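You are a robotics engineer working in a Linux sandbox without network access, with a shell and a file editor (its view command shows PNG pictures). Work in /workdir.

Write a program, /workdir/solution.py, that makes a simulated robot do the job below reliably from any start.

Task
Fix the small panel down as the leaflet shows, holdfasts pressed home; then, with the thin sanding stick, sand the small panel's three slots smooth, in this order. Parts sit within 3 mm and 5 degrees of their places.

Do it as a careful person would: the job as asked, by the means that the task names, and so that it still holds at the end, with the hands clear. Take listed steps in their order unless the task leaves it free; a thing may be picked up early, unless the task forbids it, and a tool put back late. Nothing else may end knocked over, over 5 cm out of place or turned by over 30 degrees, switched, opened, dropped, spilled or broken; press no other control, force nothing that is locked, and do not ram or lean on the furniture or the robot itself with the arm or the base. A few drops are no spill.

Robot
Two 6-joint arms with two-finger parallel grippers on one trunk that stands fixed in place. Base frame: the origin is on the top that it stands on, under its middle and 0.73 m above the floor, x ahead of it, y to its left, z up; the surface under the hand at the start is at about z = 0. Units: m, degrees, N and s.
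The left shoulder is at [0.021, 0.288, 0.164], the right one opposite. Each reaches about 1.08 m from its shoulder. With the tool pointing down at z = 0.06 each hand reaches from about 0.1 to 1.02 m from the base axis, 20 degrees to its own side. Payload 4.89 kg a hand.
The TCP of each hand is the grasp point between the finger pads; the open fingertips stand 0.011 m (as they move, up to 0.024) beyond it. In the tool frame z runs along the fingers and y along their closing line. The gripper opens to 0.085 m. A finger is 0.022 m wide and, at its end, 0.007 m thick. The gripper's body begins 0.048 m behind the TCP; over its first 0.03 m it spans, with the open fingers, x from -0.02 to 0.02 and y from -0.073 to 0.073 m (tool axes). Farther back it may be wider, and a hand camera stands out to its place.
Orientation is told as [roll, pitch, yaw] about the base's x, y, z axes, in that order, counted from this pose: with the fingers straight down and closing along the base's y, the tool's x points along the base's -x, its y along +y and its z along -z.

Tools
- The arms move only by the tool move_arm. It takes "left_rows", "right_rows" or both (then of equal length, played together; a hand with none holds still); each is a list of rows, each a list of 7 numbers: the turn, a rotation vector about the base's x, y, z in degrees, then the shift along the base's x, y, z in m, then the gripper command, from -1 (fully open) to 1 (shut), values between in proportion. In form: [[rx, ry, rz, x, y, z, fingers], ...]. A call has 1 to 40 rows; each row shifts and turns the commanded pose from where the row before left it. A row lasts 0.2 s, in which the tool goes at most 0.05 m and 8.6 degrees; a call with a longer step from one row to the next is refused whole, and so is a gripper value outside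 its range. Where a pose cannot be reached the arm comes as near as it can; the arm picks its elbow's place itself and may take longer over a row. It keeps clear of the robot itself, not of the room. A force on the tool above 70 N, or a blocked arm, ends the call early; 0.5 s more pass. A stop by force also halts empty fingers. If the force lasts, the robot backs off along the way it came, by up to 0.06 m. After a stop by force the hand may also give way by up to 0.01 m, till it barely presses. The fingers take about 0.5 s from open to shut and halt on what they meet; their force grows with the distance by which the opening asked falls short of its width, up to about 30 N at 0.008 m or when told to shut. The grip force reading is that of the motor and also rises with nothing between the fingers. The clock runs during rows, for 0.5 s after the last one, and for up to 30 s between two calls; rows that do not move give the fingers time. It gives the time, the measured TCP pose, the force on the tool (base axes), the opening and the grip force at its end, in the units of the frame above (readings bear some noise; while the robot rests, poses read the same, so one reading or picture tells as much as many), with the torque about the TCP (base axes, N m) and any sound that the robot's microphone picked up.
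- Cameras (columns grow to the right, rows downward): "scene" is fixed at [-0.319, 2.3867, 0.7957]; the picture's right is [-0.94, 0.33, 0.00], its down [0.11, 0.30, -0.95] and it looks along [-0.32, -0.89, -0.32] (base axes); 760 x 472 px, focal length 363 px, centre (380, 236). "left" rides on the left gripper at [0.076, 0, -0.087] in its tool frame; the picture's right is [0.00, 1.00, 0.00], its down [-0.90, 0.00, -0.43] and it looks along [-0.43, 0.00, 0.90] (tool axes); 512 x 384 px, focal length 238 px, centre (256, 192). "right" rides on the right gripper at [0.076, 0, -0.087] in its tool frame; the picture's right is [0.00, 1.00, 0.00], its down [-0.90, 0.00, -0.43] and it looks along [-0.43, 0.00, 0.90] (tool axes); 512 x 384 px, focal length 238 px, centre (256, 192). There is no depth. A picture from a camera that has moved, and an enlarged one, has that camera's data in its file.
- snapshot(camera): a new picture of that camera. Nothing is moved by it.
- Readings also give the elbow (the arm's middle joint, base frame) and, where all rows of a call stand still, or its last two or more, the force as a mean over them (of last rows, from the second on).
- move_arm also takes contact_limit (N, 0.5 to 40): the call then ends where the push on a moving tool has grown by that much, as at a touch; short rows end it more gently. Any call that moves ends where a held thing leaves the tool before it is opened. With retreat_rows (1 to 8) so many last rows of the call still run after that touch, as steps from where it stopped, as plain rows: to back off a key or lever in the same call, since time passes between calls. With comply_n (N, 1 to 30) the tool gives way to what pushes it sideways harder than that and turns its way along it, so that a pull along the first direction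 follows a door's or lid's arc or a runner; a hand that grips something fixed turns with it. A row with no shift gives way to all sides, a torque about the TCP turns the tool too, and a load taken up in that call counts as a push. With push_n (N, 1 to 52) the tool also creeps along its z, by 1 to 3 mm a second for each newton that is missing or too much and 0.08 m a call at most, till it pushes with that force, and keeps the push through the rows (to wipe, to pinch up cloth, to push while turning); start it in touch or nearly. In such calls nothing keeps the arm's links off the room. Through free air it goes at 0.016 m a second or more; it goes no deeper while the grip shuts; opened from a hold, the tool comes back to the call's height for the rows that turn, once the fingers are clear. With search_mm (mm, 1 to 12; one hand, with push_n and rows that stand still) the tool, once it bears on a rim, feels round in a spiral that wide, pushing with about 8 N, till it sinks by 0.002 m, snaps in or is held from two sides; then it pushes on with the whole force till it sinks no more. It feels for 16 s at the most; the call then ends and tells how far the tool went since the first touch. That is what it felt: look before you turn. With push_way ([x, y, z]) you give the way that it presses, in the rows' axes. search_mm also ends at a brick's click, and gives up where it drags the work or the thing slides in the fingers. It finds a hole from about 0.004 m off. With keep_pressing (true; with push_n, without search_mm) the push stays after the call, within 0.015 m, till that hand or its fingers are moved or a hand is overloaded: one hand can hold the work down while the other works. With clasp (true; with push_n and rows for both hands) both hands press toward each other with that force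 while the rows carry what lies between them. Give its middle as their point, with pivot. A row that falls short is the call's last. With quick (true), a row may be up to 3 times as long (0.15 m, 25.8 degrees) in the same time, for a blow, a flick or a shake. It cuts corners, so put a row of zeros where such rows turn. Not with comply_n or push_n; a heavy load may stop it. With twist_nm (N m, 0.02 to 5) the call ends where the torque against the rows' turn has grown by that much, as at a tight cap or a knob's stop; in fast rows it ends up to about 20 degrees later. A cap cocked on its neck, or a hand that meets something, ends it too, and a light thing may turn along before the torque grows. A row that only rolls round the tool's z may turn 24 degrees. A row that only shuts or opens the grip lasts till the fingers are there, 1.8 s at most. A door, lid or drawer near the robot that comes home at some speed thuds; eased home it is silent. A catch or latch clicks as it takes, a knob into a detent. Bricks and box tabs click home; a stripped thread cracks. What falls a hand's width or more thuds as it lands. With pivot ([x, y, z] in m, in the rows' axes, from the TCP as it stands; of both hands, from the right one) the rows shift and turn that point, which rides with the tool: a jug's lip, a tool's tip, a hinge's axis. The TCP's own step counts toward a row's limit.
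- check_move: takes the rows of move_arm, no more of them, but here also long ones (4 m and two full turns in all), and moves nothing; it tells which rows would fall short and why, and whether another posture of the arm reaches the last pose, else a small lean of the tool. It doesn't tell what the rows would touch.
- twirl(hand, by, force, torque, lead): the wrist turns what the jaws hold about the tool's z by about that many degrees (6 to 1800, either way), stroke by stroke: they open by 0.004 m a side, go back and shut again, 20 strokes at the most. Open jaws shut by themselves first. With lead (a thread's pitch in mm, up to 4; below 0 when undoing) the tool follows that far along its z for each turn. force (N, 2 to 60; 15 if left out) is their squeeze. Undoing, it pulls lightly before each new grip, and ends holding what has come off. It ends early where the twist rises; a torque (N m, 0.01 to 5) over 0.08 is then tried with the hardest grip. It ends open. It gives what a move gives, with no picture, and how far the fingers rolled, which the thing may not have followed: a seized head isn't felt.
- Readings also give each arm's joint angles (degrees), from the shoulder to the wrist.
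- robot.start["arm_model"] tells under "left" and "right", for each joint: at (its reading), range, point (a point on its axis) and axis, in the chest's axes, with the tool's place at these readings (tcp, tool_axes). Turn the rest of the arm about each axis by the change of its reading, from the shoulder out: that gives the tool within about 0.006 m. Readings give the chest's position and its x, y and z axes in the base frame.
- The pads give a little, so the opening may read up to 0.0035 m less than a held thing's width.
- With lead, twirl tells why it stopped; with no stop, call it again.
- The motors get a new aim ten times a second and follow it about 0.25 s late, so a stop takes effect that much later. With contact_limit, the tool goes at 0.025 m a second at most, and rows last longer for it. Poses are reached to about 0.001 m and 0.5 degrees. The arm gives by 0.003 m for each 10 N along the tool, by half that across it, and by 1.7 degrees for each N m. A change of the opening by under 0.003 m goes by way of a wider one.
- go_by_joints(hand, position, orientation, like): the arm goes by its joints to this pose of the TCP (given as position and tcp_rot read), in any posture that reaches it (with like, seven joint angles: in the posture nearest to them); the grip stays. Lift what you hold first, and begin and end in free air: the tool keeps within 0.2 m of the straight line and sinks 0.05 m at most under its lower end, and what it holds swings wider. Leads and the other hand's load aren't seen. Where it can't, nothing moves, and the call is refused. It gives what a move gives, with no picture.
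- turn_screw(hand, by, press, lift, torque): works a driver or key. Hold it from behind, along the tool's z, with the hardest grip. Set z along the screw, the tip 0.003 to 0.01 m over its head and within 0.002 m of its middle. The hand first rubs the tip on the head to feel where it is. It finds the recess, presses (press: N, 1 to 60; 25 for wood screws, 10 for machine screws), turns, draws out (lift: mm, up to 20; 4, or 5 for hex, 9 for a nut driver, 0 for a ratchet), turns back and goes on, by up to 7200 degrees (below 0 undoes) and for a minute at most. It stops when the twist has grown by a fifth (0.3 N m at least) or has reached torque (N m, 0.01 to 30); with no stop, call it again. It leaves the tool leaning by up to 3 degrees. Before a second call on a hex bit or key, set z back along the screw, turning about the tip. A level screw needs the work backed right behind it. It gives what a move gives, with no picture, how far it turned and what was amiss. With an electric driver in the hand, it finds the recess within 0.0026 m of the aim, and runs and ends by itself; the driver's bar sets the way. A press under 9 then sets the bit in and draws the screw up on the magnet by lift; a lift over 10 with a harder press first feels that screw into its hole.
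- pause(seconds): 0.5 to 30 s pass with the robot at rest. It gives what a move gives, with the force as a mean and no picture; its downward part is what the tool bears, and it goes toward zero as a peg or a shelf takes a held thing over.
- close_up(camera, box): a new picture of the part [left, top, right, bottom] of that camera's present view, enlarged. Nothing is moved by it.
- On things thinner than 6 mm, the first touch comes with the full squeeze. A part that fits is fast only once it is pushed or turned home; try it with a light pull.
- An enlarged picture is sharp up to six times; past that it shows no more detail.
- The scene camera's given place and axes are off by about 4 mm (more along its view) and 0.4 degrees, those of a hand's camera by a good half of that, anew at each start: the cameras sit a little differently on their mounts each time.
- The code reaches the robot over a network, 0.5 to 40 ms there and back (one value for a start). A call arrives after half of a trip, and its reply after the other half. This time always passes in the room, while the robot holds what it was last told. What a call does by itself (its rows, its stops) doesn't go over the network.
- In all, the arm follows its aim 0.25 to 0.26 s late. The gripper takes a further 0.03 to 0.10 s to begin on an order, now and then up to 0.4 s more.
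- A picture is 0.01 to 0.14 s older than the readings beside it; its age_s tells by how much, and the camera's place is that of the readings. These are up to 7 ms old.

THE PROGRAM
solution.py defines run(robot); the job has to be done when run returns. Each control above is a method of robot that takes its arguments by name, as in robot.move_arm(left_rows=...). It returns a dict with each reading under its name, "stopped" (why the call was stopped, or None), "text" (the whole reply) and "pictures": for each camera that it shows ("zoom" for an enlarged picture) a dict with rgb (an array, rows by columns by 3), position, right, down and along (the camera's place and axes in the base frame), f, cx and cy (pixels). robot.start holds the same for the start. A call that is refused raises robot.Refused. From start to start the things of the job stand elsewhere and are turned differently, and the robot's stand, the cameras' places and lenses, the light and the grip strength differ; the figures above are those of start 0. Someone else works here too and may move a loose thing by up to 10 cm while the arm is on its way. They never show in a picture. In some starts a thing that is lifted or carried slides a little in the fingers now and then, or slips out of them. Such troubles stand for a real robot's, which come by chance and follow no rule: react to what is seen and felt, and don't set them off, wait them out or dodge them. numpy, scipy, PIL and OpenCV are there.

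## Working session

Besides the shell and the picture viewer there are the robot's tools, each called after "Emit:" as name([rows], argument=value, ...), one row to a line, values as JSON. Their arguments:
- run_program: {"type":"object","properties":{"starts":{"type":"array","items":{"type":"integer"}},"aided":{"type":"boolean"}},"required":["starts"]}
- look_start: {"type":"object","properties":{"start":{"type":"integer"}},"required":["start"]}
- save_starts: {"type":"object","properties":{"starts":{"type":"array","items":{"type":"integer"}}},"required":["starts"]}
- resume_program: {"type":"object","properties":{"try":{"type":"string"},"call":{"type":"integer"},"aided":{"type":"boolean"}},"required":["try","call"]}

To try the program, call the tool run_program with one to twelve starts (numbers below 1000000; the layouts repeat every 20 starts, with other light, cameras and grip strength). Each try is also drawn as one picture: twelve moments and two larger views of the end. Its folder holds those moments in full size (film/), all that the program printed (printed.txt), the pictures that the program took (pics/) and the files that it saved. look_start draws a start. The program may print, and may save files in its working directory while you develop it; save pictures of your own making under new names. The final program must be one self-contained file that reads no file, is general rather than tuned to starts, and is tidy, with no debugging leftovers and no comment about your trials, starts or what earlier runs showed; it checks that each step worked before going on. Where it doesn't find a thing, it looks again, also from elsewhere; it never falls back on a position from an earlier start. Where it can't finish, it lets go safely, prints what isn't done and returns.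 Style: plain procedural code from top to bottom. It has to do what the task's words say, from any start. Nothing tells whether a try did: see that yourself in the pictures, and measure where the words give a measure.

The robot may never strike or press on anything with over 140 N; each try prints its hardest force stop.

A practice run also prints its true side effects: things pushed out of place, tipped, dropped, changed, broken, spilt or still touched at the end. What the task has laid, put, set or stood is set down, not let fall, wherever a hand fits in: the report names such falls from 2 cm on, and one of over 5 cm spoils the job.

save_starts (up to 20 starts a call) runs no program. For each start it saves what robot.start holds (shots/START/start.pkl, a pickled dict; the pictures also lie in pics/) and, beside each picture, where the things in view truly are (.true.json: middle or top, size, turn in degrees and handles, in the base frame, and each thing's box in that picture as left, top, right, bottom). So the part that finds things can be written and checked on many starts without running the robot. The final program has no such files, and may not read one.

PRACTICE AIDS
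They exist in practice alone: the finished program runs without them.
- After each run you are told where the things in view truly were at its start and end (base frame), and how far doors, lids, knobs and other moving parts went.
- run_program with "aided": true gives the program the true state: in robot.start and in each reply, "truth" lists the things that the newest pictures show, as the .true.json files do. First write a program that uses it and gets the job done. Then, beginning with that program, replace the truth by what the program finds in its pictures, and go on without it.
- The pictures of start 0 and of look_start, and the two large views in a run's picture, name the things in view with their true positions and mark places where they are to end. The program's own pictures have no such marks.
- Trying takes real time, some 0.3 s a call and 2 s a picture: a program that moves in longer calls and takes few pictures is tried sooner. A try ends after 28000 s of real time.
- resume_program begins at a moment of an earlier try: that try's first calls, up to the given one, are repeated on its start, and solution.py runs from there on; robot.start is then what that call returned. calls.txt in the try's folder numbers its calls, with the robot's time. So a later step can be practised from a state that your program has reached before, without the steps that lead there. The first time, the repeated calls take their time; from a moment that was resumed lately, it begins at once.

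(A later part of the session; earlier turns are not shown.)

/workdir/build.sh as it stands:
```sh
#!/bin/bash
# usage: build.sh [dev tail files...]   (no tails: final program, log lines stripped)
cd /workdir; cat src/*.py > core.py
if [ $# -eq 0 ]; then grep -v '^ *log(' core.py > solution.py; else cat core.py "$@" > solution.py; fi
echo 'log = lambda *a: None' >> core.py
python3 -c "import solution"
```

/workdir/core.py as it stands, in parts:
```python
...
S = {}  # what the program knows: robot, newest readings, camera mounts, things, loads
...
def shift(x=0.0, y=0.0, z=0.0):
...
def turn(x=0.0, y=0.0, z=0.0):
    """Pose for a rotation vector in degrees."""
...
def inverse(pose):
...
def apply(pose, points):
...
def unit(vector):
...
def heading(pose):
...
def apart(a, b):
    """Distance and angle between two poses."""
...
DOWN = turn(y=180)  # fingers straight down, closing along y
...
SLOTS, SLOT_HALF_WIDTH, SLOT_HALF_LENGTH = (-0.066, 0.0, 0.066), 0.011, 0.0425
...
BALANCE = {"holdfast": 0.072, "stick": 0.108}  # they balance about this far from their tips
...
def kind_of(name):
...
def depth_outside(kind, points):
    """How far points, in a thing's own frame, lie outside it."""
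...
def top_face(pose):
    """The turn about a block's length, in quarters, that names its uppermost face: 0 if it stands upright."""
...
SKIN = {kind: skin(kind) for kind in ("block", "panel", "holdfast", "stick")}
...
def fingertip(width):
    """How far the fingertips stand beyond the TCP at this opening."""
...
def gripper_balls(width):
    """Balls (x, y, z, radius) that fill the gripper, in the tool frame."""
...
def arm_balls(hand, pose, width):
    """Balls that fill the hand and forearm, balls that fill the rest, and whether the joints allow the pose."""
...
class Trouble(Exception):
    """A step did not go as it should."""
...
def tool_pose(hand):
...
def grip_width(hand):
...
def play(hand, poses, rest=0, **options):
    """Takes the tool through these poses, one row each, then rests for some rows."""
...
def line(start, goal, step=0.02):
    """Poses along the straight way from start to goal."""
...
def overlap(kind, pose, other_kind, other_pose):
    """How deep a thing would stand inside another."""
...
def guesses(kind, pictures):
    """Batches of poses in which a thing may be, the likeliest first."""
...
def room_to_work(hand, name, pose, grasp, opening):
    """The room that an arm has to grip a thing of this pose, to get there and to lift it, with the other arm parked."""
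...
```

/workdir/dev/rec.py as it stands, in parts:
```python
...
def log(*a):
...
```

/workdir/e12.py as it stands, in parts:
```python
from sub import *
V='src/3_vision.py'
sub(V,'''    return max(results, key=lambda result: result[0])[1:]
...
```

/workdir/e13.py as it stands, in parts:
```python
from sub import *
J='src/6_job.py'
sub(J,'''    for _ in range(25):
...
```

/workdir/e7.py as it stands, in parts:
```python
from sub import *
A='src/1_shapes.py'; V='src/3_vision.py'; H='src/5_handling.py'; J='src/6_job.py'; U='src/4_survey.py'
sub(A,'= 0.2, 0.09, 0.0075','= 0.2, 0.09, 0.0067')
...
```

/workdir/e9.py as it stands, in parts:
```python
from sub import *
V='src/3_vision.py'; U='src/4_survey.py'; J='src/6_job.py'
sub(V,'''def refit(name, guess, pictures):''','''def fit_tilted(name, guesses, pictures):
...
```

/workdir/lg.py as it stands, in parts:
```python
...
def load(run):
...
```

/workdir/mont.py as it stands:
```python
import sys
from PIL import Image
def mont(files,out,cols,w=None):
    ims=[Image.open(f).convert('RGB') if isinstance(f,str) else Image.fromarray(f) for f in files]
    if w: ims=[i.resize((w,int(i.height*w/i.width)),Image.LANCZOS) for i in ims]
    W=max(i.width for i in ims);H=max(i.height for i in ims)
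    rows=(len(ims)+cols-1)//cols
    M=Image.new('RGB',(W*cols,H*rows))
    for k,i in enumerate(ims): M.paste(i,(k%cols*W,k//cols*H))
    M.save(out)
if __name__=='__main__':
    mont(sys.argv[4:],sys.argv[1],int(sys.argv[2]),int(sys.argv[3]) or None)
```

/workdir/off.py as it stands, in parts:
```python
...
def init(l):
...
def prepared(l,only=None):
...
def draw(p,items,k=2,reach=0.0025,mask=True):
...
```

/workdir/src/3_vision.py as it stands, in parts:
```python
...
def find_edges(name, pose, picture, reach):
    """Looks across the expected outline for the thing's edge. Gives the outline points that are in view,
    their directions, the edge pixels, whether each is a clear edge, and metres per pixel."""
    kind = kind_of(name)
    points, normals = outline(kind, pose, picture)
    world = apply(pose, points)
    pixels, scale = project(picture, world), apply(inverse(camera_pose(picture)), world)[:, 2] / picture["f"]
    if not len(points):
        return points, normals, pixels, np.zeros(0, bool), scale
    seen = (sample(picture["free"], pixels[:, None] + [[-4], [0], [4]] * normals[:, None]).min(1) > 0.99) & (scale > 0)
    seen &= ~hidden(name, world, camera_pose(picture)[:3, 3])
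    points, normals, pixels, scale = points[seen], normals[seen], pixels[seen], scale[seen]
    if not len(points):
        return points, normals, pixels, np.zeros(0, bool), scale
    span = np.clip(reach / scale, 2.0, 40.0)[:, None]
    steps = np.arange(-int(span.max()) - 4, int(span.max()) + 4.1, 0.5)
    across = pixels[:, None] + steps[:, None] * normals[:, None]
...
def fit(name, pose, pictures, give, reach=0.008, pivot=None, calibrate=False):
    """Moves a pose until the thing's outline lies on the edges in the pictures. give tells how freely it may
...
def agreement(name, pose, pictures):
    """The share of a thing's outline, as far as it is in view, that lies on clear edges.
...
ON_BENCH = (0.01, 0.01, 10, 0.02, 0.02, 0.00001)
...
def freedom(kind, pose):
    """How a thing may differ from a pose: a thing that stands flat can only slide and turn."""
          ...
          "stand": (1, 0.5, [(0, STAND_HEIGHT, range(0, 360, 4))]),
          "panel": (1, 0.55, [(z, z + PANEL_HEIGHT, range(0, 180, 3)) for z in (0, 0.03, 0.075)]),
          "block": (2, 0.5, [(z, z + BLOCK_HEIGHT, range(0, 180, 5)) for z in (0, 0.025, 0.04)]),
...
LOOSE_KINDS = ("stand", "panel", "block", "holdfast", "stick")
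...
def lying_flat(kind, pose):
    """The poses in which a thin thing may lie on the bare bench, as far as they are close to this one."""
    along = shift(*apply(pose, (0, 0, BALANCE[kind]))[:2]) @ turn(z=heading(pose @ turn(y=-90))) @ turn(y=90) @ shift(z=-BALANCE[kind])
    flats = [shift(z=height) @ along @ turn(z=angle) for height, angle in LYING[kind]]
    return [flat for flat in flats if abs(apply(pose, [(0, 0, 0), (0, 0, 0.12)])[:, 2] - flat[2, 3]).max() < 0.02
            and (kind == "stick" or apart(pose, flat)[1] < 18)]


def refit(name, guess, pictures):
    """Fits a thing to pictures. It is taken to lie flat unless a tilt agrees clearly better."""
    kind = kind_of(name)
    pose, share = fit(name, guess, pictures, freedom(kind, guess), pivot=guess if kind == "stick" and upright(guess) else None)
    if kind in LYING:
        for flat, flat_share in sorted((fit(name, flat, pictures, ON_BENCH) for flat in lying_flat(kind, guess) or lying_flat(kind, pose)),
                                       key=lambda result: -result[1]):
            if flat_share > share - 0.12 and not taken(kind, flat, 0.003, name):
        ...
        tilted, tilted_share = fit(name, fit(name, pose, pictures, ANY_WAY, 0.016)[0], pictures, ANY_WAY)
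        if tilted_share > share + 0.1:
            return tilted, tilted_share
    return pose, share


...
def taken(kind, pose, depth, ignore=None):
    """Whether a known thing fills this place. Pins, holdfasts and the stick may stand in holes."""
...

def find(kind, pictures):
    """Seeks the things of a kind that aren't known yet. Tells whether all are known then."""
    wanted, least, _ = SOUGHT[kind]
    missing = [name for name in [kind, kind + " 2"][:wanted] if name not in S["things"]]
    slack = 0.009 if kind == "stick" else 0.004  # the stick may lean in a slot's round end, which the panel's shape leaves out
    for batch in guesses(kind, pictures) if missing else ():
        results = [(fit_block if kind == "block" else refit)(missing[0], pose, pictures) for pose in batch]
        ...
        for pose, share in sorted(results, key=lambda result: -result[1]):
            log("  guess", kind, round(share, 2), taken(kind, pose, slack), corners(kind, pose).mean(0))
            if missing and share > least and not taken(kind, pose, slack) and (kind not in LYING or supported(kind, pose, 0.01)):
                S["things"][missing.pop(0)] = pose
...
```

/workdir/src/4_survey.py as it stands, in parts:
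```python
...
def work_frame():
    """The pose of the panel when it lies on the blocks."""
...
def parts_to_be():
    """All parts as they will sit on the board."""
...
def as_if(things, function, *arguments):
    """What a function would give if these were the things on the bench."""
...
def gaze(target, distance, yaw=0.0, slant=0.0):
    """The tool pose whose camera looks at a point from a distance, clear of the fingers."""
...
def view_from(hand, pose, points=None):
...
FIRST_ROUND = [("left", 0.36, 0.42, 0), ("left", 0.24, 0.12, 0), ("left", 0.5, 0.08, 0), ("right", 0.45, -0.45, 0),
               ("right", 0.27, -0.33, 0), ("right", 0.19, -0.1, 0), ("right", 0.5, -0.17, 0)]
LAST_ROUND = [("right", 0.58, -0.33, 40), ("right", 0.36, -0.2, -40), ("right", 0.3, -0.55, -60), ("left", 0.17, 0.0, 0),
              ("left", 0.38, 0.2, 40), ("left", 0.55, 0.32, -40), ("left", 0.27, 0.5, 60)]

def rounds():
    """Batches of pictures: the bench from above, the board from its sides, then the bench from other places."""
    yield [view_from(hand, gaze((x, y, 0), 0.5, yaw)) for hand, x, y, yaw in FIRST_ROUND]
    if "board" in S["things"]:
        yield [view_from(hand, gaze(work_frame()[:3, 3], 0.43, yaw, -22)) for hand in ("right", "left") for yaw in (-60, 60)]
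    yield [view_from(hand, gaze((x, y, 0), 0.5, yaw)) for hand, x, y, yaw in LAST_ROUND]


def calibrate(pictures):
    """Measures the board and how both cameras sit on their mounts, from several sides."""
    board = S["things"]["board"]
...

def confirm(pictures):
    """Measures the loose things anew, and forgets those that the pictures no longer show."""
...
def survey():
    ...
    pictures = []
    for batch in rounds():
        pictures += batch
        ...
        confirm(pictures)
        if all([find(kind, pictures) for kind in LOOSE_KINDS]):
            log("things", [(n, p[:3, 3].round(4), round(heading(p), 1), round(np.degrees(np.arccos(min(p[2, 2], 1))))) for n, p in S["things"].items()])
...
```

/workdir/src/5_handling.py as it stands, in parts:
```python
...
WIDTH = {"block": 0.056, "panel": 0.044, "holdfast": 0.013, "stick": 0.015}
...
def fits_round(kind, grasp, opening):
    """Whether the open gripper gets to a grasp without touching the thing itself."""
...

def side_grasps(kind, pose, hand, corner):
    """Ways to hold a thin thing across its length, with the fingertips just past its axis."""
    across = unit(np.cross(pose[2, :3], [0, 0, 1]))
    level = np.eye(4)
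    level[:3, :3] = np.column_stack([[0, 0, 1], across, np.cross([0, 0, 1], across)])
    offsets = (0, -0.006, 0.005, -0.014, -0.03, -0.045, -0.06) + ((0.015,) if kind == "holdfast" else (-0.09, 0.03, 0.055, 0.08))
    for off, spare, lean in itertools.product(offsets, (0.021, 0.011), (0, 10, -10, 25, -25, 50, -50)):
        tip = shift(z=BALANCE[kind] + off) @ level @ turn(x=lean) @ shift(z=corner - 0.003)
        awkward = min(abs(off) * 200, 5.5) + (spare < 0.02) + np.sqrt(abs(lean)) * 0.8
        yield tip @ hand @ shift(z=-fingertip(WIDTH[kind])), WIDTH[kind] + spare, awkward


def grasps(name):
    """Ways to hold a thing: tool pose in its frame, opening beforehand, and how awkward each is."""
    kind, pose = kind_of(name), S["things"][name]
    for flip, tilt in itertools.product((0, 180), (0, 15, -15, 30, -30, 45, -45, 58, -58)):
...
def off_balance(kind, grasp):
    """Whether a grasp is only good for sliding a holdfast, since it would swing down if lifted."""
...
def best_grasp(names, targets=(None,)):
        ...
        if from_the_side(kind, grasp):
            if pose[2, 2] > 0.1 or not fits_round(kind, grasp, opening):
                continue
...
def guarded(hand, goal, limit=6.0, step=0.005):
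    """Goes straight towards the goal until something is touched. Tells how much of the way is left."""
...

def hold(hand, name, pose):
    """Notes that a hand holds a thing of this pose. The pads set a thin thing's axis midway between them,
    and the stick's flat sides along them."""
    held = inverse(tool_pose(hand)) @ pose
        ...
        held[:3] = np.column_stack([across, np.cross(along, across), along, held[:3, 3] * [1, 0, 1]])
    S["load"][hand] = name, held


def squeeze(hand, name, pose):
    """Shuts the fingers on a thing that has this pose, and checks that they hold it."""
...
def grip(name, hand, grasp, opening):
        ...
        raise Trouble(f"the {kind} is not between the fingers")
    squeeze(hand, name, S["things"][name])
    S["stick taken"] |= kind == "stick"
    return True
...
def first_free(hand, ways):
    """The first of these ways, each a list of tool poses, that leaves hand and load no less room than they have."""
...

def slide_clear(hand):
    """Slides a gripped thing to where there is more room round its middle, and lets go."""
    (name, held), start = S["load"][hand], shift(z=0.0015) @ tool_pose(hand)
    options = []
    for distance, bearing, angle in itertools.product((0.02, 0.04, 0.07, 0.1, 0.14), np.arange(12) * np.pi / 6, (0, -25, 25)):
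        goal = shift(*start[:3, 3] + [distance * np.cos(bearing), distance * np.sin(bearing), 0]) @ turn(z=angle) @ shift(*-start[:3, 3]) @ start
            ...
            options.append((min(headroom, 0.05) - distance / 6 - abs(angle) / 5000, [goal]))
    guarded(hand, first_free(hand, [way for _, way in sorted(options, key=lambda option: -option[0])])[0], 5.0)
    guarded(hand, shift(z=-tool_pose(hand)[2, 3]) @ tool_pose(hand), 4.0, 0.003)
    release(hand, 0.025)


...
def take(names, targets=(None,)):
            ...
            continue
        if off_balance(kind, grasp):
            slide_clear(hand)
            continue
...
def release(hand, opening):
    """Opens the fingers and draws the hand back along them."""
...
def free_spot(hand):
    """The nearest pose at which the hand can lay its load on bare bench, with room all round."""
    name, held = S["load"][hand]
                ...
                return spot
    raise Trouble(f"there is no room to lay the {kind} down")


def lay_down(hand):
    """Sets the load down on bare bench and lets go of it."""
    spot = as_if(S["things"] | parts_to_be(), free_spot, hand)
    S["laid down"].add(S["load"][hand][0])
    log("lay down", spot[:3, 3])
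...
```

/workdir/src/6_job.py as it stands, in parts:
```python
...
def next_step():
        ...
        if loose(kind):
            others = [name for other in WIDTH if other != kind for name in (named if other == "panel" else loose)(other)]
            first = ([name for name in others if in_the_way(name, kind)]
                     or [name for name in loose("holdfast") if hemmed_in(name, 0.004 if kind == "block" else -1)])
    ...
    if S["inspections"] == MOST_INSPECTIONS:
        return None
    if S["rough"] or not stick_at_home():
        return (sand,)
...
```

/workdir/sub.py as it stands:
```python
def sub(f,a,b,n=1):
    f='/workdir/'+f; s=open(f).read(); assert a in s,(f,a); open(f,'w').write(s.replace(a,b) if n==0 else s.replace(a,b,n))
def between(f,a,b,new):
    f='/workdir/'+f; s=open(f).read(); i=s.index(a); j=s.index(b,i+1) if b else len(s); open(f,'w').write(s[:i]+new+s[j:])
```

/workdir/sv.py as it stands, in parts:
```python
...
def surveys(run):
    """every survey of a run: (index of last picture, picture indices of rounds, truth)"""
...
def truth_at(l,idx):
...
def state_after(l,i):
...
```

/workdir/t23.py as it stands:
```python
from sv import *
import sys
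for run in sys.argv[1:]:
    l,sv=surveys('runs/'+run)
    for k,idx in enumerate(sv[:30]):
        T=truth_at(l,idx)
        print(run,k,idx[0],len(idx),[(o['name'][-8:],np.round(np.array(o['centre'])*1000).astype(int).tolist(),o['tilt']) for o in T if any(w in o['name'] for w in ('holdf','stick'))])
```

View /workdir/v/a.png

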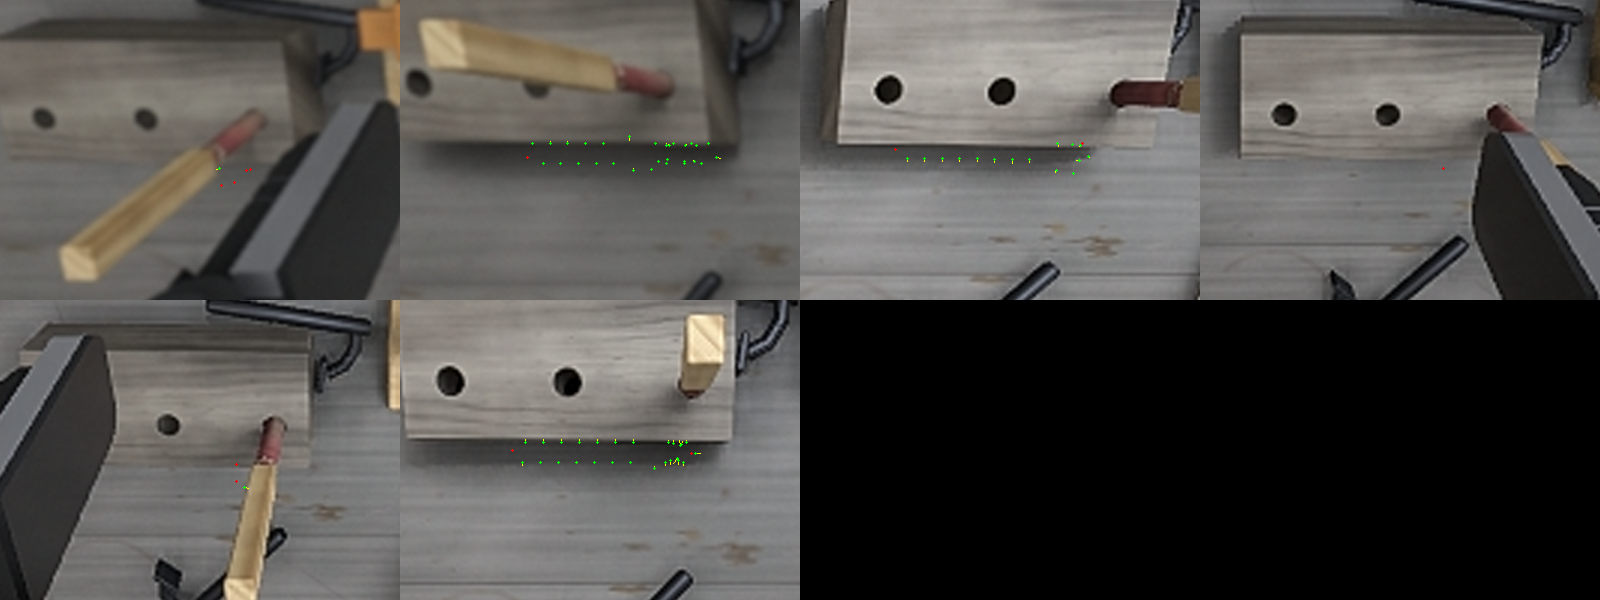

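```bash
cd /workdir && cat > t29.py <<'EOF'
from sv import *
l=load('runs/021_start5'); init(l)
i=max(j for j in range(116) if isinstance(l[j][2],dict) and 'S' in l[j][2])
S.update(pickle.loads(pickle.dumps(l[i][2]['S'])))
S['now']=[r for n,a,r in l[:116] if isinstance(r,dict) and 'left_position' in r][-1]
name,held=S['load']['left']; print(held, C.top_face(C.DOWN@held), C.grip_width('left'))
rest=C.turn(x=125); opening=C.grip_width('left')+0.016
pts=np.vstack([C.SKIN['block'],C.apply(C.inverse(held)@C.shift(z=0.006),C.gripper_balls(opening)[:,:3])])
rest=C.shift(z=-C.apply(rest,pts)[:,2].min())@rest
for ang in range(0,360,30):
    spot=C.shift(0.25,0.42,0.008)@C.turn(z=ang)@rest; tool=spot@C.inverse(held)
    o,inn,ok=C.arm_balls('left',tool,opening); b=o[o[:,3]>0.01]
    print(ang,tool[:3,2],ok,'%.3f'%(b[:,2]-b[:,3]).min(),'%.3f'%C.room_to_work('left',name,spot,C.inverse(held),opening))
for n,p in S['things'].items(): print(n,p[:3,3],C.heading(p))
EOF
python3 t29.py
```

```text
[[-1.      0.0003 -0.0014  0.0002]
 [-0.0003 -1.      0.0038  0.    ]
 [-0.0014  0.0038  1.     -0.0025]
 [ 0.      0.      0.      1.    ]] 180 0.056
0 [-0.0014 -0.8213 -0.5705] True 0.018 -0.029
30 [ 0.4095 -0.712  -0.5705] False 0.018 -1.000
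60 [ 0.7106 -0.4118 -0.5705] False 0.018 -1.000
90 [ 0.8213 -0.0014 -0.5705] False -0.108 -1.000
120 [ 0.712   0.4095 -0.5705] False -0.296 -1.000
150 [ 0.4118  0.7106 -0.5705] False 0.018 -1.000
180 [ 0.0014  0.8213 -0.5705] False 0.018 -1.000
210 [-0.4095  0.712  -0.5705] True 0.018 0.018
240 [-0.7106  0.4118 -0.5705] True 0.018 0.013
270 [-0.8213  0.0014 -0.5705] True 0.018 0.013
300 [-0.712  -0.4095 -0.5705] True 0.018 0.018
330 [-0.4118 -0.7106 -0.5705] True 0.018 0.016
board [0.3353 0.0976 0.025 ] -0.04527230703000016
leaflet [0.6293 0.0623 0.    ] 4.365151896514027
leaflet 2 [ 0.6452 -0.7296  0.    ] 0.28660721191130106
stand [ 0.4463 -0.2231  0.    ] -89.61487459311218
panel [0.4397 0.4742 0.    ] 172.2822419457929
block 2 [ 0.1728 -0.2874  0.    ] -36.30608252629758
holdfast [ 0.5525 -0.3736  0.0065] -173.544749087518
holdfast 2 [0.5026 0.1355 0.0065] 163.88431622742266
stick [ 0.4567 -0.1498  0.0086] -2.0874578046794903
```

```bash
cd /workdir && cat > e14.py <<'EOF'
from sub import *
V='src/3_vision.py'; U='src/4_survey.py'; H='src/5_handling.py'; J='src/6_job.py'
# laying down: fall back on the bench as it is now
sub(H,'''    raise Trouble(f"there is no room to lay the {kind} down")
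''','''    return None
''')
sub(H,'''    """Sets the load down on bare bench and lets go of it."""
    spot = as_if(S["things"] | parts_to_be(), free_spot, hand)
''','''    """Sets the load down on bare bench, if possible where it is in reach of the hands later too, and lets go of it."""
    spot = as_if(S["things"] | parts_to_be(), free_spot, hand)
    spot = free_spot(hand) if spot is None else spot
    if spot is None:
        raise Trouble(f"there is no room to lay the {kind_of(S['load'][hand][0])} down")
''')
sub(H,'''"""The nearest pose at which the hand can lay its load on bare bench, with room all round."""''','''"""The nearest pose at which the hand can lay its load on bare bench, with room all round. None if there is none."""''')
# flat snap, slot pitch
sub(V,'''apart(pose, flat)[1] < 18)]''','''apart(pose, flat)[1] < 45)]''')
sub(V,'''        if tilted_share > share + 0.1:
            return tilted, tilted_share
    return pose, share
''','''        pose, share = (tilted, tilted_share) if tilted_share > share + 0.1 else (pose, share)
    if kind == "panel" and 0.3 < share < 0.72:  # much of its outline also agrees when it is taken to lie one slot further
        others = [fit(name, pose @ shift(y=step), pictures, freedom(kind, pose)) for step in (SLOTS[0], SLOTS[2])]
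        pose, share = max([(pose, share)] + others, key=lambda result: result[1])
    return pose, share
''')
sub(V,'''"panel": (1, 0.55, [''','''"panel": (1, 0.6, [''')
# doubt
sub(V,'''def find(kind, pictures):
    """Seeks the things of a kind that aren't known yet. Tells whether all are known then."""''','''def find(kind, pictures, doubt=0.0):
    """Seeks the things of a kind that aren't known yet; doubt raises the agreement asked for. Tells whether all are known then."""''')
sub(V,'''share > least and not taken(kind, pose, slack)''','''share > least + doubt and not taken(kind, pose, slack)''')
between(U,'''def rounds():''','''def calibrate(''','''def rounds():
    """Batches of pictures: the bench from above, the board from its sides, then the bench from other places.
    With each comes the doubt that is due while there are more pictures to be had."""
    yield [view_from(hand, gaze((x, y, 0), 0.5, yaw)) for hand, x, y, yaw in FIRST_ROUND], 0.08
    if "board" in S["things"]:
        yield [view_from(hand, gaze(work_frame()[:3, 3], 0.43, yaw, -22)) for hand in ("right", "left") for yaw in (-60, 60)], 0.05
    yield [view_from(hand, gaze((x, y, 0), 0.5, yaw)) for hand, x, y, yaw in LAST_ROUND], 0.0


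''')
sub(U,'''    for batch in rounds():''','''    for batch, doubt in rounds():''')
sub(U,'''find(kind, pictures) for kind in LOOSE_KINDS''','''find(kind, pictures, doubt) for kind in LOOSE_KINDS''')
# holdfasts that stand in their holes are in the way of a part that has to be set again
sub(J,'''            others = [name for other in WIDTH if other != kind for name in (named if other == "panel" else loose)(other)]
''','''            others = [name for other in WIDTH if other != kind for name in (loose if other == "block" else named)(other)]
''')
sub(H,'''    hold(hand, name, pose)
    S["things"].pop(name, None)
''','''    hold(hand, name, pose)
''')
sub(H,'''    S["load"][hand] = name, held
''','''    S["load"][hand] = name, held
    S["things"].pop(name, None)
    S["fast"].discard(name)
''')
# pressing on a thin thing to drag it
between(H,'''def side_grasps(''','''def grasps(''','''def side_grasps(kind, pose, hand, corner):
    """Ways to hold a thin thing across its length, with the fingertips just past its axis.
    As a last resort the fingertips, less open than it is wide, only press on it from above."""
    across = unit(np.cross(pose[2, :3], [0, 0, 1]))
    level = np.eye(4)
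    level[:3, :3] = np.column_stack([[0, 0, 1], across, np.cross([0, 0, 1], across)])
    offsets = (0, -0.006, 0.005, -0.014, -0.03, -0.045, -0.06) + ((0.015,) if kind == "holdfast" else (-0.09, 0.03, 0.055, 0.08))
    for off, spare, lean in itertools.product(offsets, (0.021, 0.011, -0.004), (0, 10, -10, 25, -25, 50, -50)):
        tip = shift(z=BALANCE[kind] + off) @ level @ turn(x=lean) @ shift(z=corner + (0.009 if spare < 0 else -0.003))
        awkward = min(abs(off) * 200, 5.5) + (spare < 0.02) + 11 * (spare < 0) + np.sqrt(abs(lean)) * 0.8
        if spare > 0 or abs(lean) < 30:
            yield tip @ hand @ shift(z=-fingertip(WIDTH[kind])), WIDTH[kind] + spare, awkward


''')
sub(H,'''            if pose[2, 2] > 0.1 or not fits_round(kind, grasp, opening):''','''            if pose[2, 2] > 0.1 or opening > WIDTH[kind] and not fits_round(kind, grasp, opening):''')
sub(H,'''    squeeze(hand, name, S["things"][name])
    S["stick taken"]''','''    (squeeze if opening > WIDTH[kind] else hold)(hand, name, S["things"][name])
    S["stick taken"]''')
sub(H,'''def slide_clear(hand):
    """Slides a gripped thing to where there is more room round its middle, and lets go."""
    (name, held), start = S["load"][hand], shift(z=0.0015) @ tool_pose(hand)
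    options = []
    for distance, bearing, angle in itertools.product((0.02, 0.04, 0.07, 0.1, 0.14), np.arange(12) * np.pi / 6, (0, -25, 25)):''','''def slide_clear(hand, pressing):
    """Slides a thing, gripped or only pressed on, to where there is more room round its middle, and lets go."""
    (name, held), start = S["load"][hand], shift(z=0.0015) @ tool_pose(hand)
    options = []
    for distance, bearing, angle in itertools.product((0.02, 0.04, 0.07, 0.1, 0.14), np.arange(12) * np.pi / 6, (0,) if pressing else (0, -25, 25)):''')
sub(H,'''    guarded(hand, first_free(hand, [way for _, way in sorted(options, key=lambda option: -option[0])])[0], 5.0)
    guarded(hand, shift(z=-tool_pose(hand)[2, 3]) @ tool_pose(hand), 4.0, 0.003)
    release(hand, 0.025)
''','''    goal = first_free(hand, [way for _, way in sorted(options, key=lambda option: -option[0])])[0]
    if pressing:
        play(hand, [tool_pose(hand)] * 5 + line(tool_pose(hand), shift(z=-0.0015) @ goal, 0.005), push_n=5, push_way=[0, 0, -1])
    else:
        guarded(hand, goal, 5.0)
        guarded(hand, shift(z=-tool_pose(hand)[2, 3]) @ tool_pose(hand), 4.0, 0.003)
    release(hand, grip_width(hand) + 0.012 * (not pressing))
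''')
sub(H,'''        if off_balance(kind, grasp):
            slide_clear(hand)''','''        if opening < WIDTH[kind] or off_balance(kind, grasp):
            slide_clear(hand, opening < WIDTH[kind])''')
EOF
python3 e14.py && ./build.sh dev/keep.py dev/rec.py && cat >> t29.py <<'EOF'
print(C.free_spot('left'))
EOF
python3 t29.py | tail -5; python3 t22.py 021_start10:holdfast:2,3,4 021_start3:panel:6,7; python3 t23.py 021_start3 | head -8
```

```text
stick [ 0.4567 -0.1498  0.0086] -2.0874578046794903
[[ 1.      0.      0.      0.28  ]
 [ 0.     -0.5736 -0.8192 -0.2   ]
 [ 0.      0.8192 -0.5736  0.0516]
 [ 0.      0.      0.      1.    ]]
021_start10 2 243 true [(90, 0.009), (90, 0.009)] found [('0', 90, 270), ('1', 90, 270)] 96@0 83@1 72@105 66T@103 64T@119 59@106 9s
021_start10 3 354 true [(90, 0.009), (0, 0.067)] found [] 68T@110 68@27 67T@107 60@139 56T@98 56@131 14s
021_start10 4 420 true [(90, 0.009), (0, 0.067)] found [('1', 90, 270)] 80@1 62@162 56T@26 54T@52 51@121 48@116 8s
021_start3 6 593 true [(1, 0.085)] found [('0', 0, 0)] 81@0 81T@0 80T@0 48T@65 21T@138 19T@95 9s
021_start3 7 663 true [(0, 0.01)] found [('1', 0, 0)] 90@1 90T@1 90T@1 56T@67 4s
021_start3 0 9 7 [('holdfast', [531, -392, 9], 90), ('ng stick', [511, -108, 108], 90), ('holdfast', [308, -269, 9], 90)]
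021_start3 1 123 7 [('holdfast', [308, -269, 9], 90), ('ng stick', [511, -108, 108], 90), ('holdfast', [531, -392, 9], 90)]
021_start3 2 161 7 [('holdfast', [531, -392, 9], 90), ('holdfast', [308, -269, 9], 90), ('ng stick', [511, -108, 108], 90)]
021_start3 3 212 7 [('holdfast', [308, -269, 9], 90), ('ng stick', [511, -108, 108], 90), ('holdfast', [531, -392, 9], 90)]
021_start3 4 293 7 [('holdfast', [308, -269, 9], 90), ('ng stick', [511, -108, 108], 90), ('holdfast', [531, -392, 9], 90)]
021_start3 5 344 7 [('holdfast', [531, -392, 9], 90), ('holdfast', [308, -269, 9], 90), ('ng stick', [511, -108, 108], 90)]
021_start3 6 593 7 [('holdfast', [394, -2, 67], 0), ('holdfast', [394, 196, 67], 0), ('ng stick', [519, 73, 8], 180)]
021_start3 7 663 7 [('holdfast', [395, 4, 67], 0), ('holdfast', [409, 220, 67], 3), ('ng stick', [519, 73, 8], 180)]
```

```bash
cd /workdir && cat > e15.py <<'EOF'
from sub import *
V='src/3_vision.py'
between(V,'''    return [flat for flat in flats if''','''def refit(''','''    return [flat for flat in flats if abs(apply(pose, [(0, 0, 0), (0, 0, 0.12)])[:, 2] - flat[2, 3]).max() < 0.02]


''')
EOF
python3 e15.py && ./build.sh dev/keep.py dev/rec.py && (python3 t22.py 021_start10:holdfast:3,5,6,7 & python3 t22.py 021_start3:panel:5 020_start16:holdfast:14,15:14; wait)
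```

```text
021_start10 3 354 true [(90, 0.009), (0, 0.067)] found [('1', 90, 270)] 86@1 68T@110 67T@107 60@139 56T@98 56@131 11s
021_start3 5 344 true [(32, 0.051)] found [] 95T@0 95T@0 95T@0 77T@2 56@65 35T@42 13s
021_start10 5 484 true [(90, 0.009), (0, 0.067)] found [('2', 90, 270)] 80@2 68T@16 68@120 66@111 62@162 59T@26 11s
021_start10 6 536 true [(90, 0.009), (0, 0.067)] found [('1', 90, 270)] 80@1 63@114 63T@126 57T@27 55@106 51@105 10s
021_start10 7 590 true [(90, 0.009), (0, 0.067)] found [('1', 90, 270)] 83@1 65@107 65@153 64@133 56@112 56@135 11s
020_start16 14 1034 true [(90, 0.009), (99, 0.025)] found [('0', 90, 270)] 80@0 65@1 61T@20 50@115 49T@20 47T@29 37s
020_start16 15 1082 true [(90, 0.009), (99, 0.025)] found [('0', 90, 270)] 83@0 56@25 56T@20 55T@15 50T@22 48@113 34s
```

```bash
cd /workdir && cat > t30.py <<'EOF'
import os; os.environ['OMP_NUM_THREADS']='1'
from sv import *
from mont import mont
l,sv=surveys('runs/021_start3'); idx=sv[5]; S.update(pickle.loads(pickle.dumps(l[idx[0]][2]['S']))); P=list(prepared(l[:idx[-1]+1],set(idx[:7])).values())
S['load']={h:None for h in C.HANDS}; S['things'].pop('panel',None)
R=[C.refit('panel',g,P) for b in C.guesses('panel',P) for g in b]
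pose,sh=max(R,key=lambda r:r[1]); print(sh,pose)
for n,p in S['things'].items(): print(n,'%.4f'%C.overlap('panel',pose,C.kind_of(n),p))
pts=C.apply(pose,C.SKIN['panel']); n='block 2'
d=C.depth_outside('block',C.apply(C.inverse(S['things'][n]),pts)); print(C.SKIN['panel'][d<-0.002],C.apply(C.inverse(S['things'][n]),pts)[d<-0.002])
ims=[draw(p,[('panel',pose),('block',S['things'][n])],2,mask=False) for p in P[:3]]
mont(ims,'v/a.png',3,600)
print([o for o in truth_at(l,idx) if 'block' in o['name']])
EOF
python3 t30.py
```

```text
0.9531615925058547 [[ 0.5292 -0.7843  0.3237  0.4052]
 [ 0.6669  0.6203  0.4129  0.2938]
 [-0.5246 -0.0026  0.8513  0.043 ]
 [ 0.      0.      0.      1.    ]]
board -0.0095
leaflet 0.0131
stand -0.2251
holdfast -0.2953
stick -0.2430
holdfast 2 -0.4205
block 2 -0.0035
block -0.1320
[] []
[{'name': 'bearer block', 'centre': [0.315, 0.206, 0.057], 'size': [0.056, 0.16, 0.064], 'yaw': 90.0, 'tilt': 0, 'foot_top_z': [0.025, 0.089]}, {'name': 'bearer block', 'centre': [0.315, -0.012, 0.057], 'size': [0.056, 0.16, 0.064], 'yaw': -90.0, 'tilt': 0, 'foot_top_z': [0.025, 0.089]}]
```

View /workdir/v/a.png

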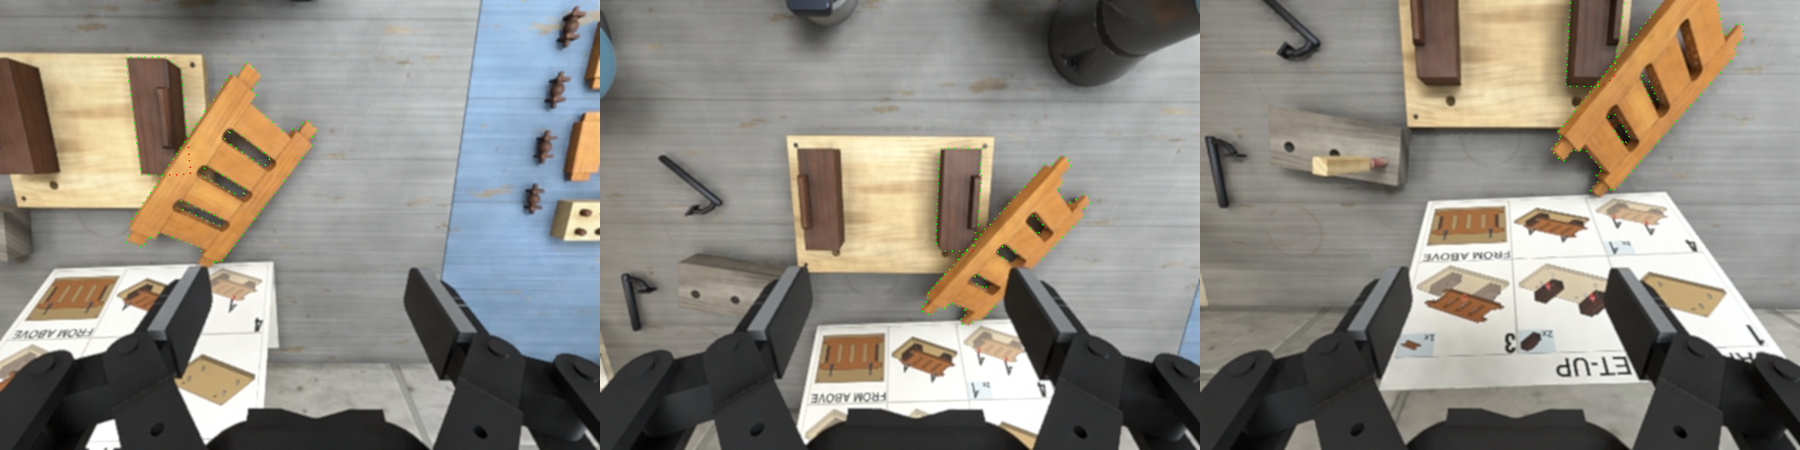

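```bash
cd /workdir && cat > e16.py <<'EOF'
from sub import *
V='src/3_vision.py'; U='src/4_survey.py'
sub(U,'''        kind = kind_of(name)
        if kind in LOOSE_KINDS and name''','''        kind = kind_of(name)
        if kind == "leaflet":
            pose, share = fit(name, known, pictures, ON_BENCH, 0.025)
            log("confirm", name, round(share, 2), round(agreement(name, known, pictures), 2), apart(pose, known))
            S["things"][name] = pose if share > agreement(name, known, pictures) + 0.1 else known
        elif kind in LOOSE_KINDS and name''')
sub(V,'''    slack = 0.009 if kind == "stick" else 0.004  # the stick may lean in a slot's round end, which the panel's shape leaves out
''','')
sub(V,'''            log("  guess", kind''','''            # A clear match may overlap more: shapes such as the slots' round ends are only roughly known.
            slack = 0.015 if share > least + 0.15 and kind in ("stick", "panel") else 0.004
            log("  guess", kind''')
EOF
python3 e16.py && ./build.sh dev/keep.py dev/rec.py && cat > t31.py <<'EOF'
import os; os.environ['OMP_NUM_THREADS']='1'
from sv import *
import sys
for a in sys.argv[1:]:
  run,ks=a.split(':'); l,sv=surveys('runs/'+run)
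  for k in map(int,ks.split(',')):
    idx=sv[k]; S.update(pickle.loads(pickle.dumps(l[idx[0]][2]['S']))); P=list(prepared(l[:idx[-1]+1],set(idx[:7])).values()); S['load']={h:None for h in C.HANDS}
    D=[]; C.log=lambda *a:D.append(a); C.confirm(P); T=truth_at(l,idx)
    print(run,k,[(d[1],float(d[2]),float(d[3]),'%.0fmm %.1f'%(d[4][0]*1000,d[4][1])) for d in D if 'leaflet' in d[1]],[(o['centre'],o['yaw']) for o in T if 'leaflet' in o['name']])
EOF
python3 t31.py 021_start3:4,5,6 021_start10:2 021_start13:2 021_start18:3; python3 t22.py 021_start3:panel:5 020_start7:stick:7,8
```

```text
021_start3 4 [('leaflet', 0.73, 0.52, '4mm 0.1')] [([0.654, 0.162, 0.133], -85.0), ([0.644, -0.725, 0.133], -90.0)]
021_start3 5 [('leaflet', 0.79, 0.25, '15mm 2.4')] [([0.666, 0.163, 0.133], -88.0), ([0.644, -0.725, 0.133], -90.0)]
021_start3 6 [('leaflet', 0.72, 0.2, '21mm 3.3')] [([0.672, 0.162, 0.133], -88.0), ([0.644, -0.725, 0.133], -90.0)]
021_start10 2 [('leaflet', 0.62, 0.74, '3mm 0.1'), ('leaflet 2', 0.54, 0.52, '0mm 0.1')] [([0.663, 0.164, 0.133], -92.0), ([0.644, -0.725, 0.133], -90.0)]
021_start13 2 [('leaflet', 0.6, 0.66, '2mm 0.0')] [([0.652, -0.028, 0.133], -90.0)]
021_start18 3 [('leaflet', 0.74, 0.77, '2mm 0.5')] [([0.656, 0.241, 0.133], -89.0), ([0.644, -0.725, 0.133], -90.0)]
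021_start3 5 344 true [(32, 0.051)] found [('2', 29, 0)] 77@2 35T@42 25T@133 14T@59 4s
020_start7 7 632 true [(90, 0.104)] found [('1', 72, 270)] 75@1 44T@17 43T@102 42T@99 38T@18 38T@64 8s
020_start7 8 680 true [(90, 0.104)] found [('2', 72, 270)] 74@2 47T@99 40T@23 40T@83 38T@70 37T@67 7s
```

```bash
cd /workdir && cat > t32.py <<'EOF'
import os; os.environ['OMP_NUM_THREADS']='1'
from sv import *
import sys,re
for run in sys.argv[1:]:
    l,sv=surveys('runs/'+run); idx=sv[0]; T={(tuple(o['centre']),o['yaw']) for n,a,r in l[:60] if isinstance(r,dict) for o in r.get('truth',[]) if 'leaflet' in o['name']}
    St=state_after(l,idx[-1])
    g=re.findall(r'guess leaflet (\S+) (\S+) \[([^]]*)\]',open('runs/'+run+'/dev.txt').read())
    print(run,sorted(c[:2] for c,y in T),'|',[(n[-1],p[:2,3].round(3).tolist()) for n,p in St['things'].items() if 'leaflet' in n],[(a,b[0],c.split()[1][:5]) for a,b,c in g[:4]])
EOF
python3 t32.py $(cd runs; ls -d 021_* 019_*) 2>&1 | cut -c1-250
```

```text
019_start14 [(0.644, -0.725), (0.661, 0.194)] | [('t', [0.648, -0.712]), ('2', [0.659, 0.193])] [('0.55', 'F', '-0.71'), ('0.52', 'F', '0.193'), ('0.51', 'T', '0.197'), ('0.49', 'T', '-0.72')]
019_start16 [(0.594, -0.775), (0.622, 0.075)] | [('t', [0.595, -0.764])] [('0.63', 'F', '-0.76'), ('0.42', 'F', '0.069'), ('0.26', 'F', '0.161'), ('0.26', 'F', '0.069')]
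019_start17 [(0.644, -0.725), (0.67, 0.195)] | [('t', [0.666, 0.191]), ('2', [0.641, -0.725])] [('0.52', 'F', '0.191'), ('0.47', 'F', '-0.72'), ('0.4', 'T', '-0.74'), ('0.29', 'T', '0.261')]
019_start18 [(0.644, -0.725), (0.656, 0.241)] | [('t', [0.655, 0.24])] [('0.51', 'F', '0.240'), ('0.23', 'T', '0.313'), ('0.22', 'T', '0.287'), ('0.21', 'T', '0.262')]
019_start19 [(0.664, 0.037)] | [('t', [0.647, -0.794]), ('2', [0.662, 0.035])] [('0.51', 'F', '-0.79'), ('0.48', 'F', '0.034'), ('0.3', 'T', '-0.03'), ('0.28', 'T', '0.007')]
019_start22 [(0.579, 0.191), (0.644, -0.725)] | [('t', [0.645, -0.726]), ('2', [0.578, 0.191])] [('0.59', 'F', '-0.72'), ('0.48', 'F', '0.190'), ('0.45', 'T', '-0.74'), ('0.35', 'T', '0.176')]
019_start24 [(0.65, 0.027)] | [('t', [0.65, 0.028]), ('2', [0.647, -0.827])] [('0.63', 'F', '0.027'), ('0.55', 'F', '-0.82'), ('0.4', 'T', '-0.01'), ('0.38', 'T', '-0.03')]
019_start3 [(0.644, -0.725), (0.654, 0.162)] | [('t', [0.652, 0.165]), ('2', [0.64, -0.722])] [('0.72', 'F', '0.165'), ('0.69', 'T', '0.165'), ('0.55', 'F', '-0.72'), ('0.49', 'T', '0.140')]
019_start31 [(0.644, -0.925), (0.675, -0.077)] | [('t', [0.672, -0.076])] [('0.64', 'F', '-0.07'), ('0.39', 'T', '-0.07'), ('0.36', 'T', '-0.03'), ('0.36', 'T', '-0.00')]
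019_start32 [(0.631, 0.106), (0.644, -0.825)] | [('t', [0.63, 0.106])] [('0.7', 'F', '0.105'), ('0.68', 'T', '0.105'), ('0.44', 'T', '0.146'), ('0.43', 'T', '0.172')]
019_start8 [(0.615, 0.236), (0.644, -0.725)] | [('t', [0.614, 0.237]), ('2', [0.648, -0.725])] [('0.72', 'F', '0.237'), ('0.67', 'T', '0.237'), ('0.55', 'F', '-0.72'), ('0.54', 'T', '-0.71')]
019_start9 [(0.621, 0.034)] | [('t', [0.62, 0.033])] [('0.57', 'F', '0.033'), ('0.39', 'T', '-0.00'), ('0.36', 'T', '-0.03'), ('0.35', 'T', '0.078')]
021_start1 [(0.644, -0.725), (0.664, 0.137)] | [('t', [0.662, 0.135]), ('2', [0.642, -0.729])] [('0.72', 'F', '0.134'), ('0.72', 'T', '0.139'), ('0.57', 'F', '-0.72'), ('0.53', 'T', '-0.71')]
021_start10 [(0.644, -0.725), (0.663, 0.164)] | [('t', [0.663, 0.165]), ('2', [0.645, -0.726])] [('0.67', 'F', '0.165'), ('0.67', 'T', '0.163'), ('0.51', 'F', '-0.72'), ('0.46', 'T', '0.235')]
021_start13 [(0.652, -0.028)] | [('t', [0.652, -0.029])] [('0.63', 'F', '-0.02'), ('0.5', 'T', '-0.02'), ('0.42', 'T', '0.014'), ('0.42', 'T', '0.042')]
021_start15 [(0.644, -0.725), (0.663, 0.14)] | [('t', [0.642, -0.727]), ('2', [0.666, 0.143])] [('0.57', 'F', '-0.72'), ('0.52', 'F', '0.142'), ('0.45', 'T', '0.124'), ('0.42', 'T', '0.161')]
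021_start16 [(0.594, -0.775), (0.622, 0.075)] | [('t', [0.595, -0.778]), ('2', [0.622, 0.07])] [('0.69', 'F', '-0.77'), ('0.45', 'F', '0.069'), ('0.3', 'T', '0.115'), ('0.3', 'T', '0.142')]
021_start18 [(0.644, -0.725), (0.656, 0.241)] | [('t', [0.657, 0.243])] [('0.74', 'F', '0.243'), ('0.5', 'T', '0.240'), ('0.3', 'F', '0.232'), ('0.23', 'T', '0.285')]
021_start2 [(0.579, 0.191), (0.644, -0.725)] | [('t', [0.58, 0.19]), ('2', [0.645, -0.727])] [('0.59', 'F', '0.19'), ('0.55', 'F', '-0.72'), ('0.53', 'T', '-0.71'), ('0.43', 'T', '0.179')]
021_start3 [(0.644, -0.725), (0.654, 0.162)] | [('t', [0.652, 0.165])] [('0.74', 'F', '0.165'), ('0.51', 'T', '0.145'), ('0.5', 'T', '0.212'), ('0.48', 'T', '0.192')]
021_start4 [(0.644, -0.825), (0.65, 0.027)] | [('t', [0.649, 0.027])] [('0.52', 'F', '0.026'), ('0.4', 'T', '0.022'), ('0.37', 'F', '-0.79'), ('0.36', 'T', '-0.01')]
021_start5 [(0.63, 0.058), (0.644, -0.725)] | [('t', [0.629, 0.062]), ('2', [0.645, -0.73])] [('0.74', 'F', '0.062'), ('0.51', 'F', '-0.72'), ('0.4', 'T', '-0.74'), ('0.34', 'T', '-0.69')]
021_start7 [(0.644, -0.725), (0.675, 0.179)] | [('t', [0.644, -0.725]), ('2', [0.673, 0.179])] [('0.55', 'F', '-0.72'), ('0.48', 'F', '0.178'), ('0.36', 'T', '-0.74'), ('0.34', 'T', '0.181')]
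021_start9 [(0.621, 0.034)] | [('t', [0.62, 0.033]), ('2', [0.643, -0.793])] [('0.53', 'F', '0.032'), ('0.53', 'F', '-0.79'), ('0.41', 'T', '-0.03'), ('0.4', 'T', '-0.00')]
```

```bash
cd /workdir && cat > t33.py <<'EOF'
import os; os.environ['OMP_NUM_THREADS']='1'
from sv import *
from mont import mont
import sys
ims=[]
for a in sys.argv[1:]:
    run,ks=a.split(':'); l,sv=surveys('runs/'+run); idx=sv[0]; S.update(state_after(l,idx[-1])); P=list(prepared(l[:idx[-1]+1],set(idx[:7])).values())
    T={(tuple(o['centre']),o['yaw']) for n,a,r in l[:60] if isinstance(r,dict) for o in r.get('truth',[]) if 'leaflet' in o['name']}
    S['things']={'board':S['things']['board']}
    poses=[C.shift(c[0],c[1])@C.turn(z=y+90) for c,y in T]
    print([round(C.agreement('leaflet',p,P),2) for p in poses])
    for k in map(int,ks.split(',')): ims.append(draw(P[k],[('leaflet',p) for p in poses],2,mask=False))
mont(ims,'v/a.png',3,620)
EOF
python3 t33.py 019_start16:0,2,6 021_start18:2,3,4 021_start4:2,3,6
```

```text
[np.float64(0.48), np.float64(0.6)]
[np.float64(0.73), np.float64(0.47)]
[np.float64(0.71), np.float64(0.39)]
```

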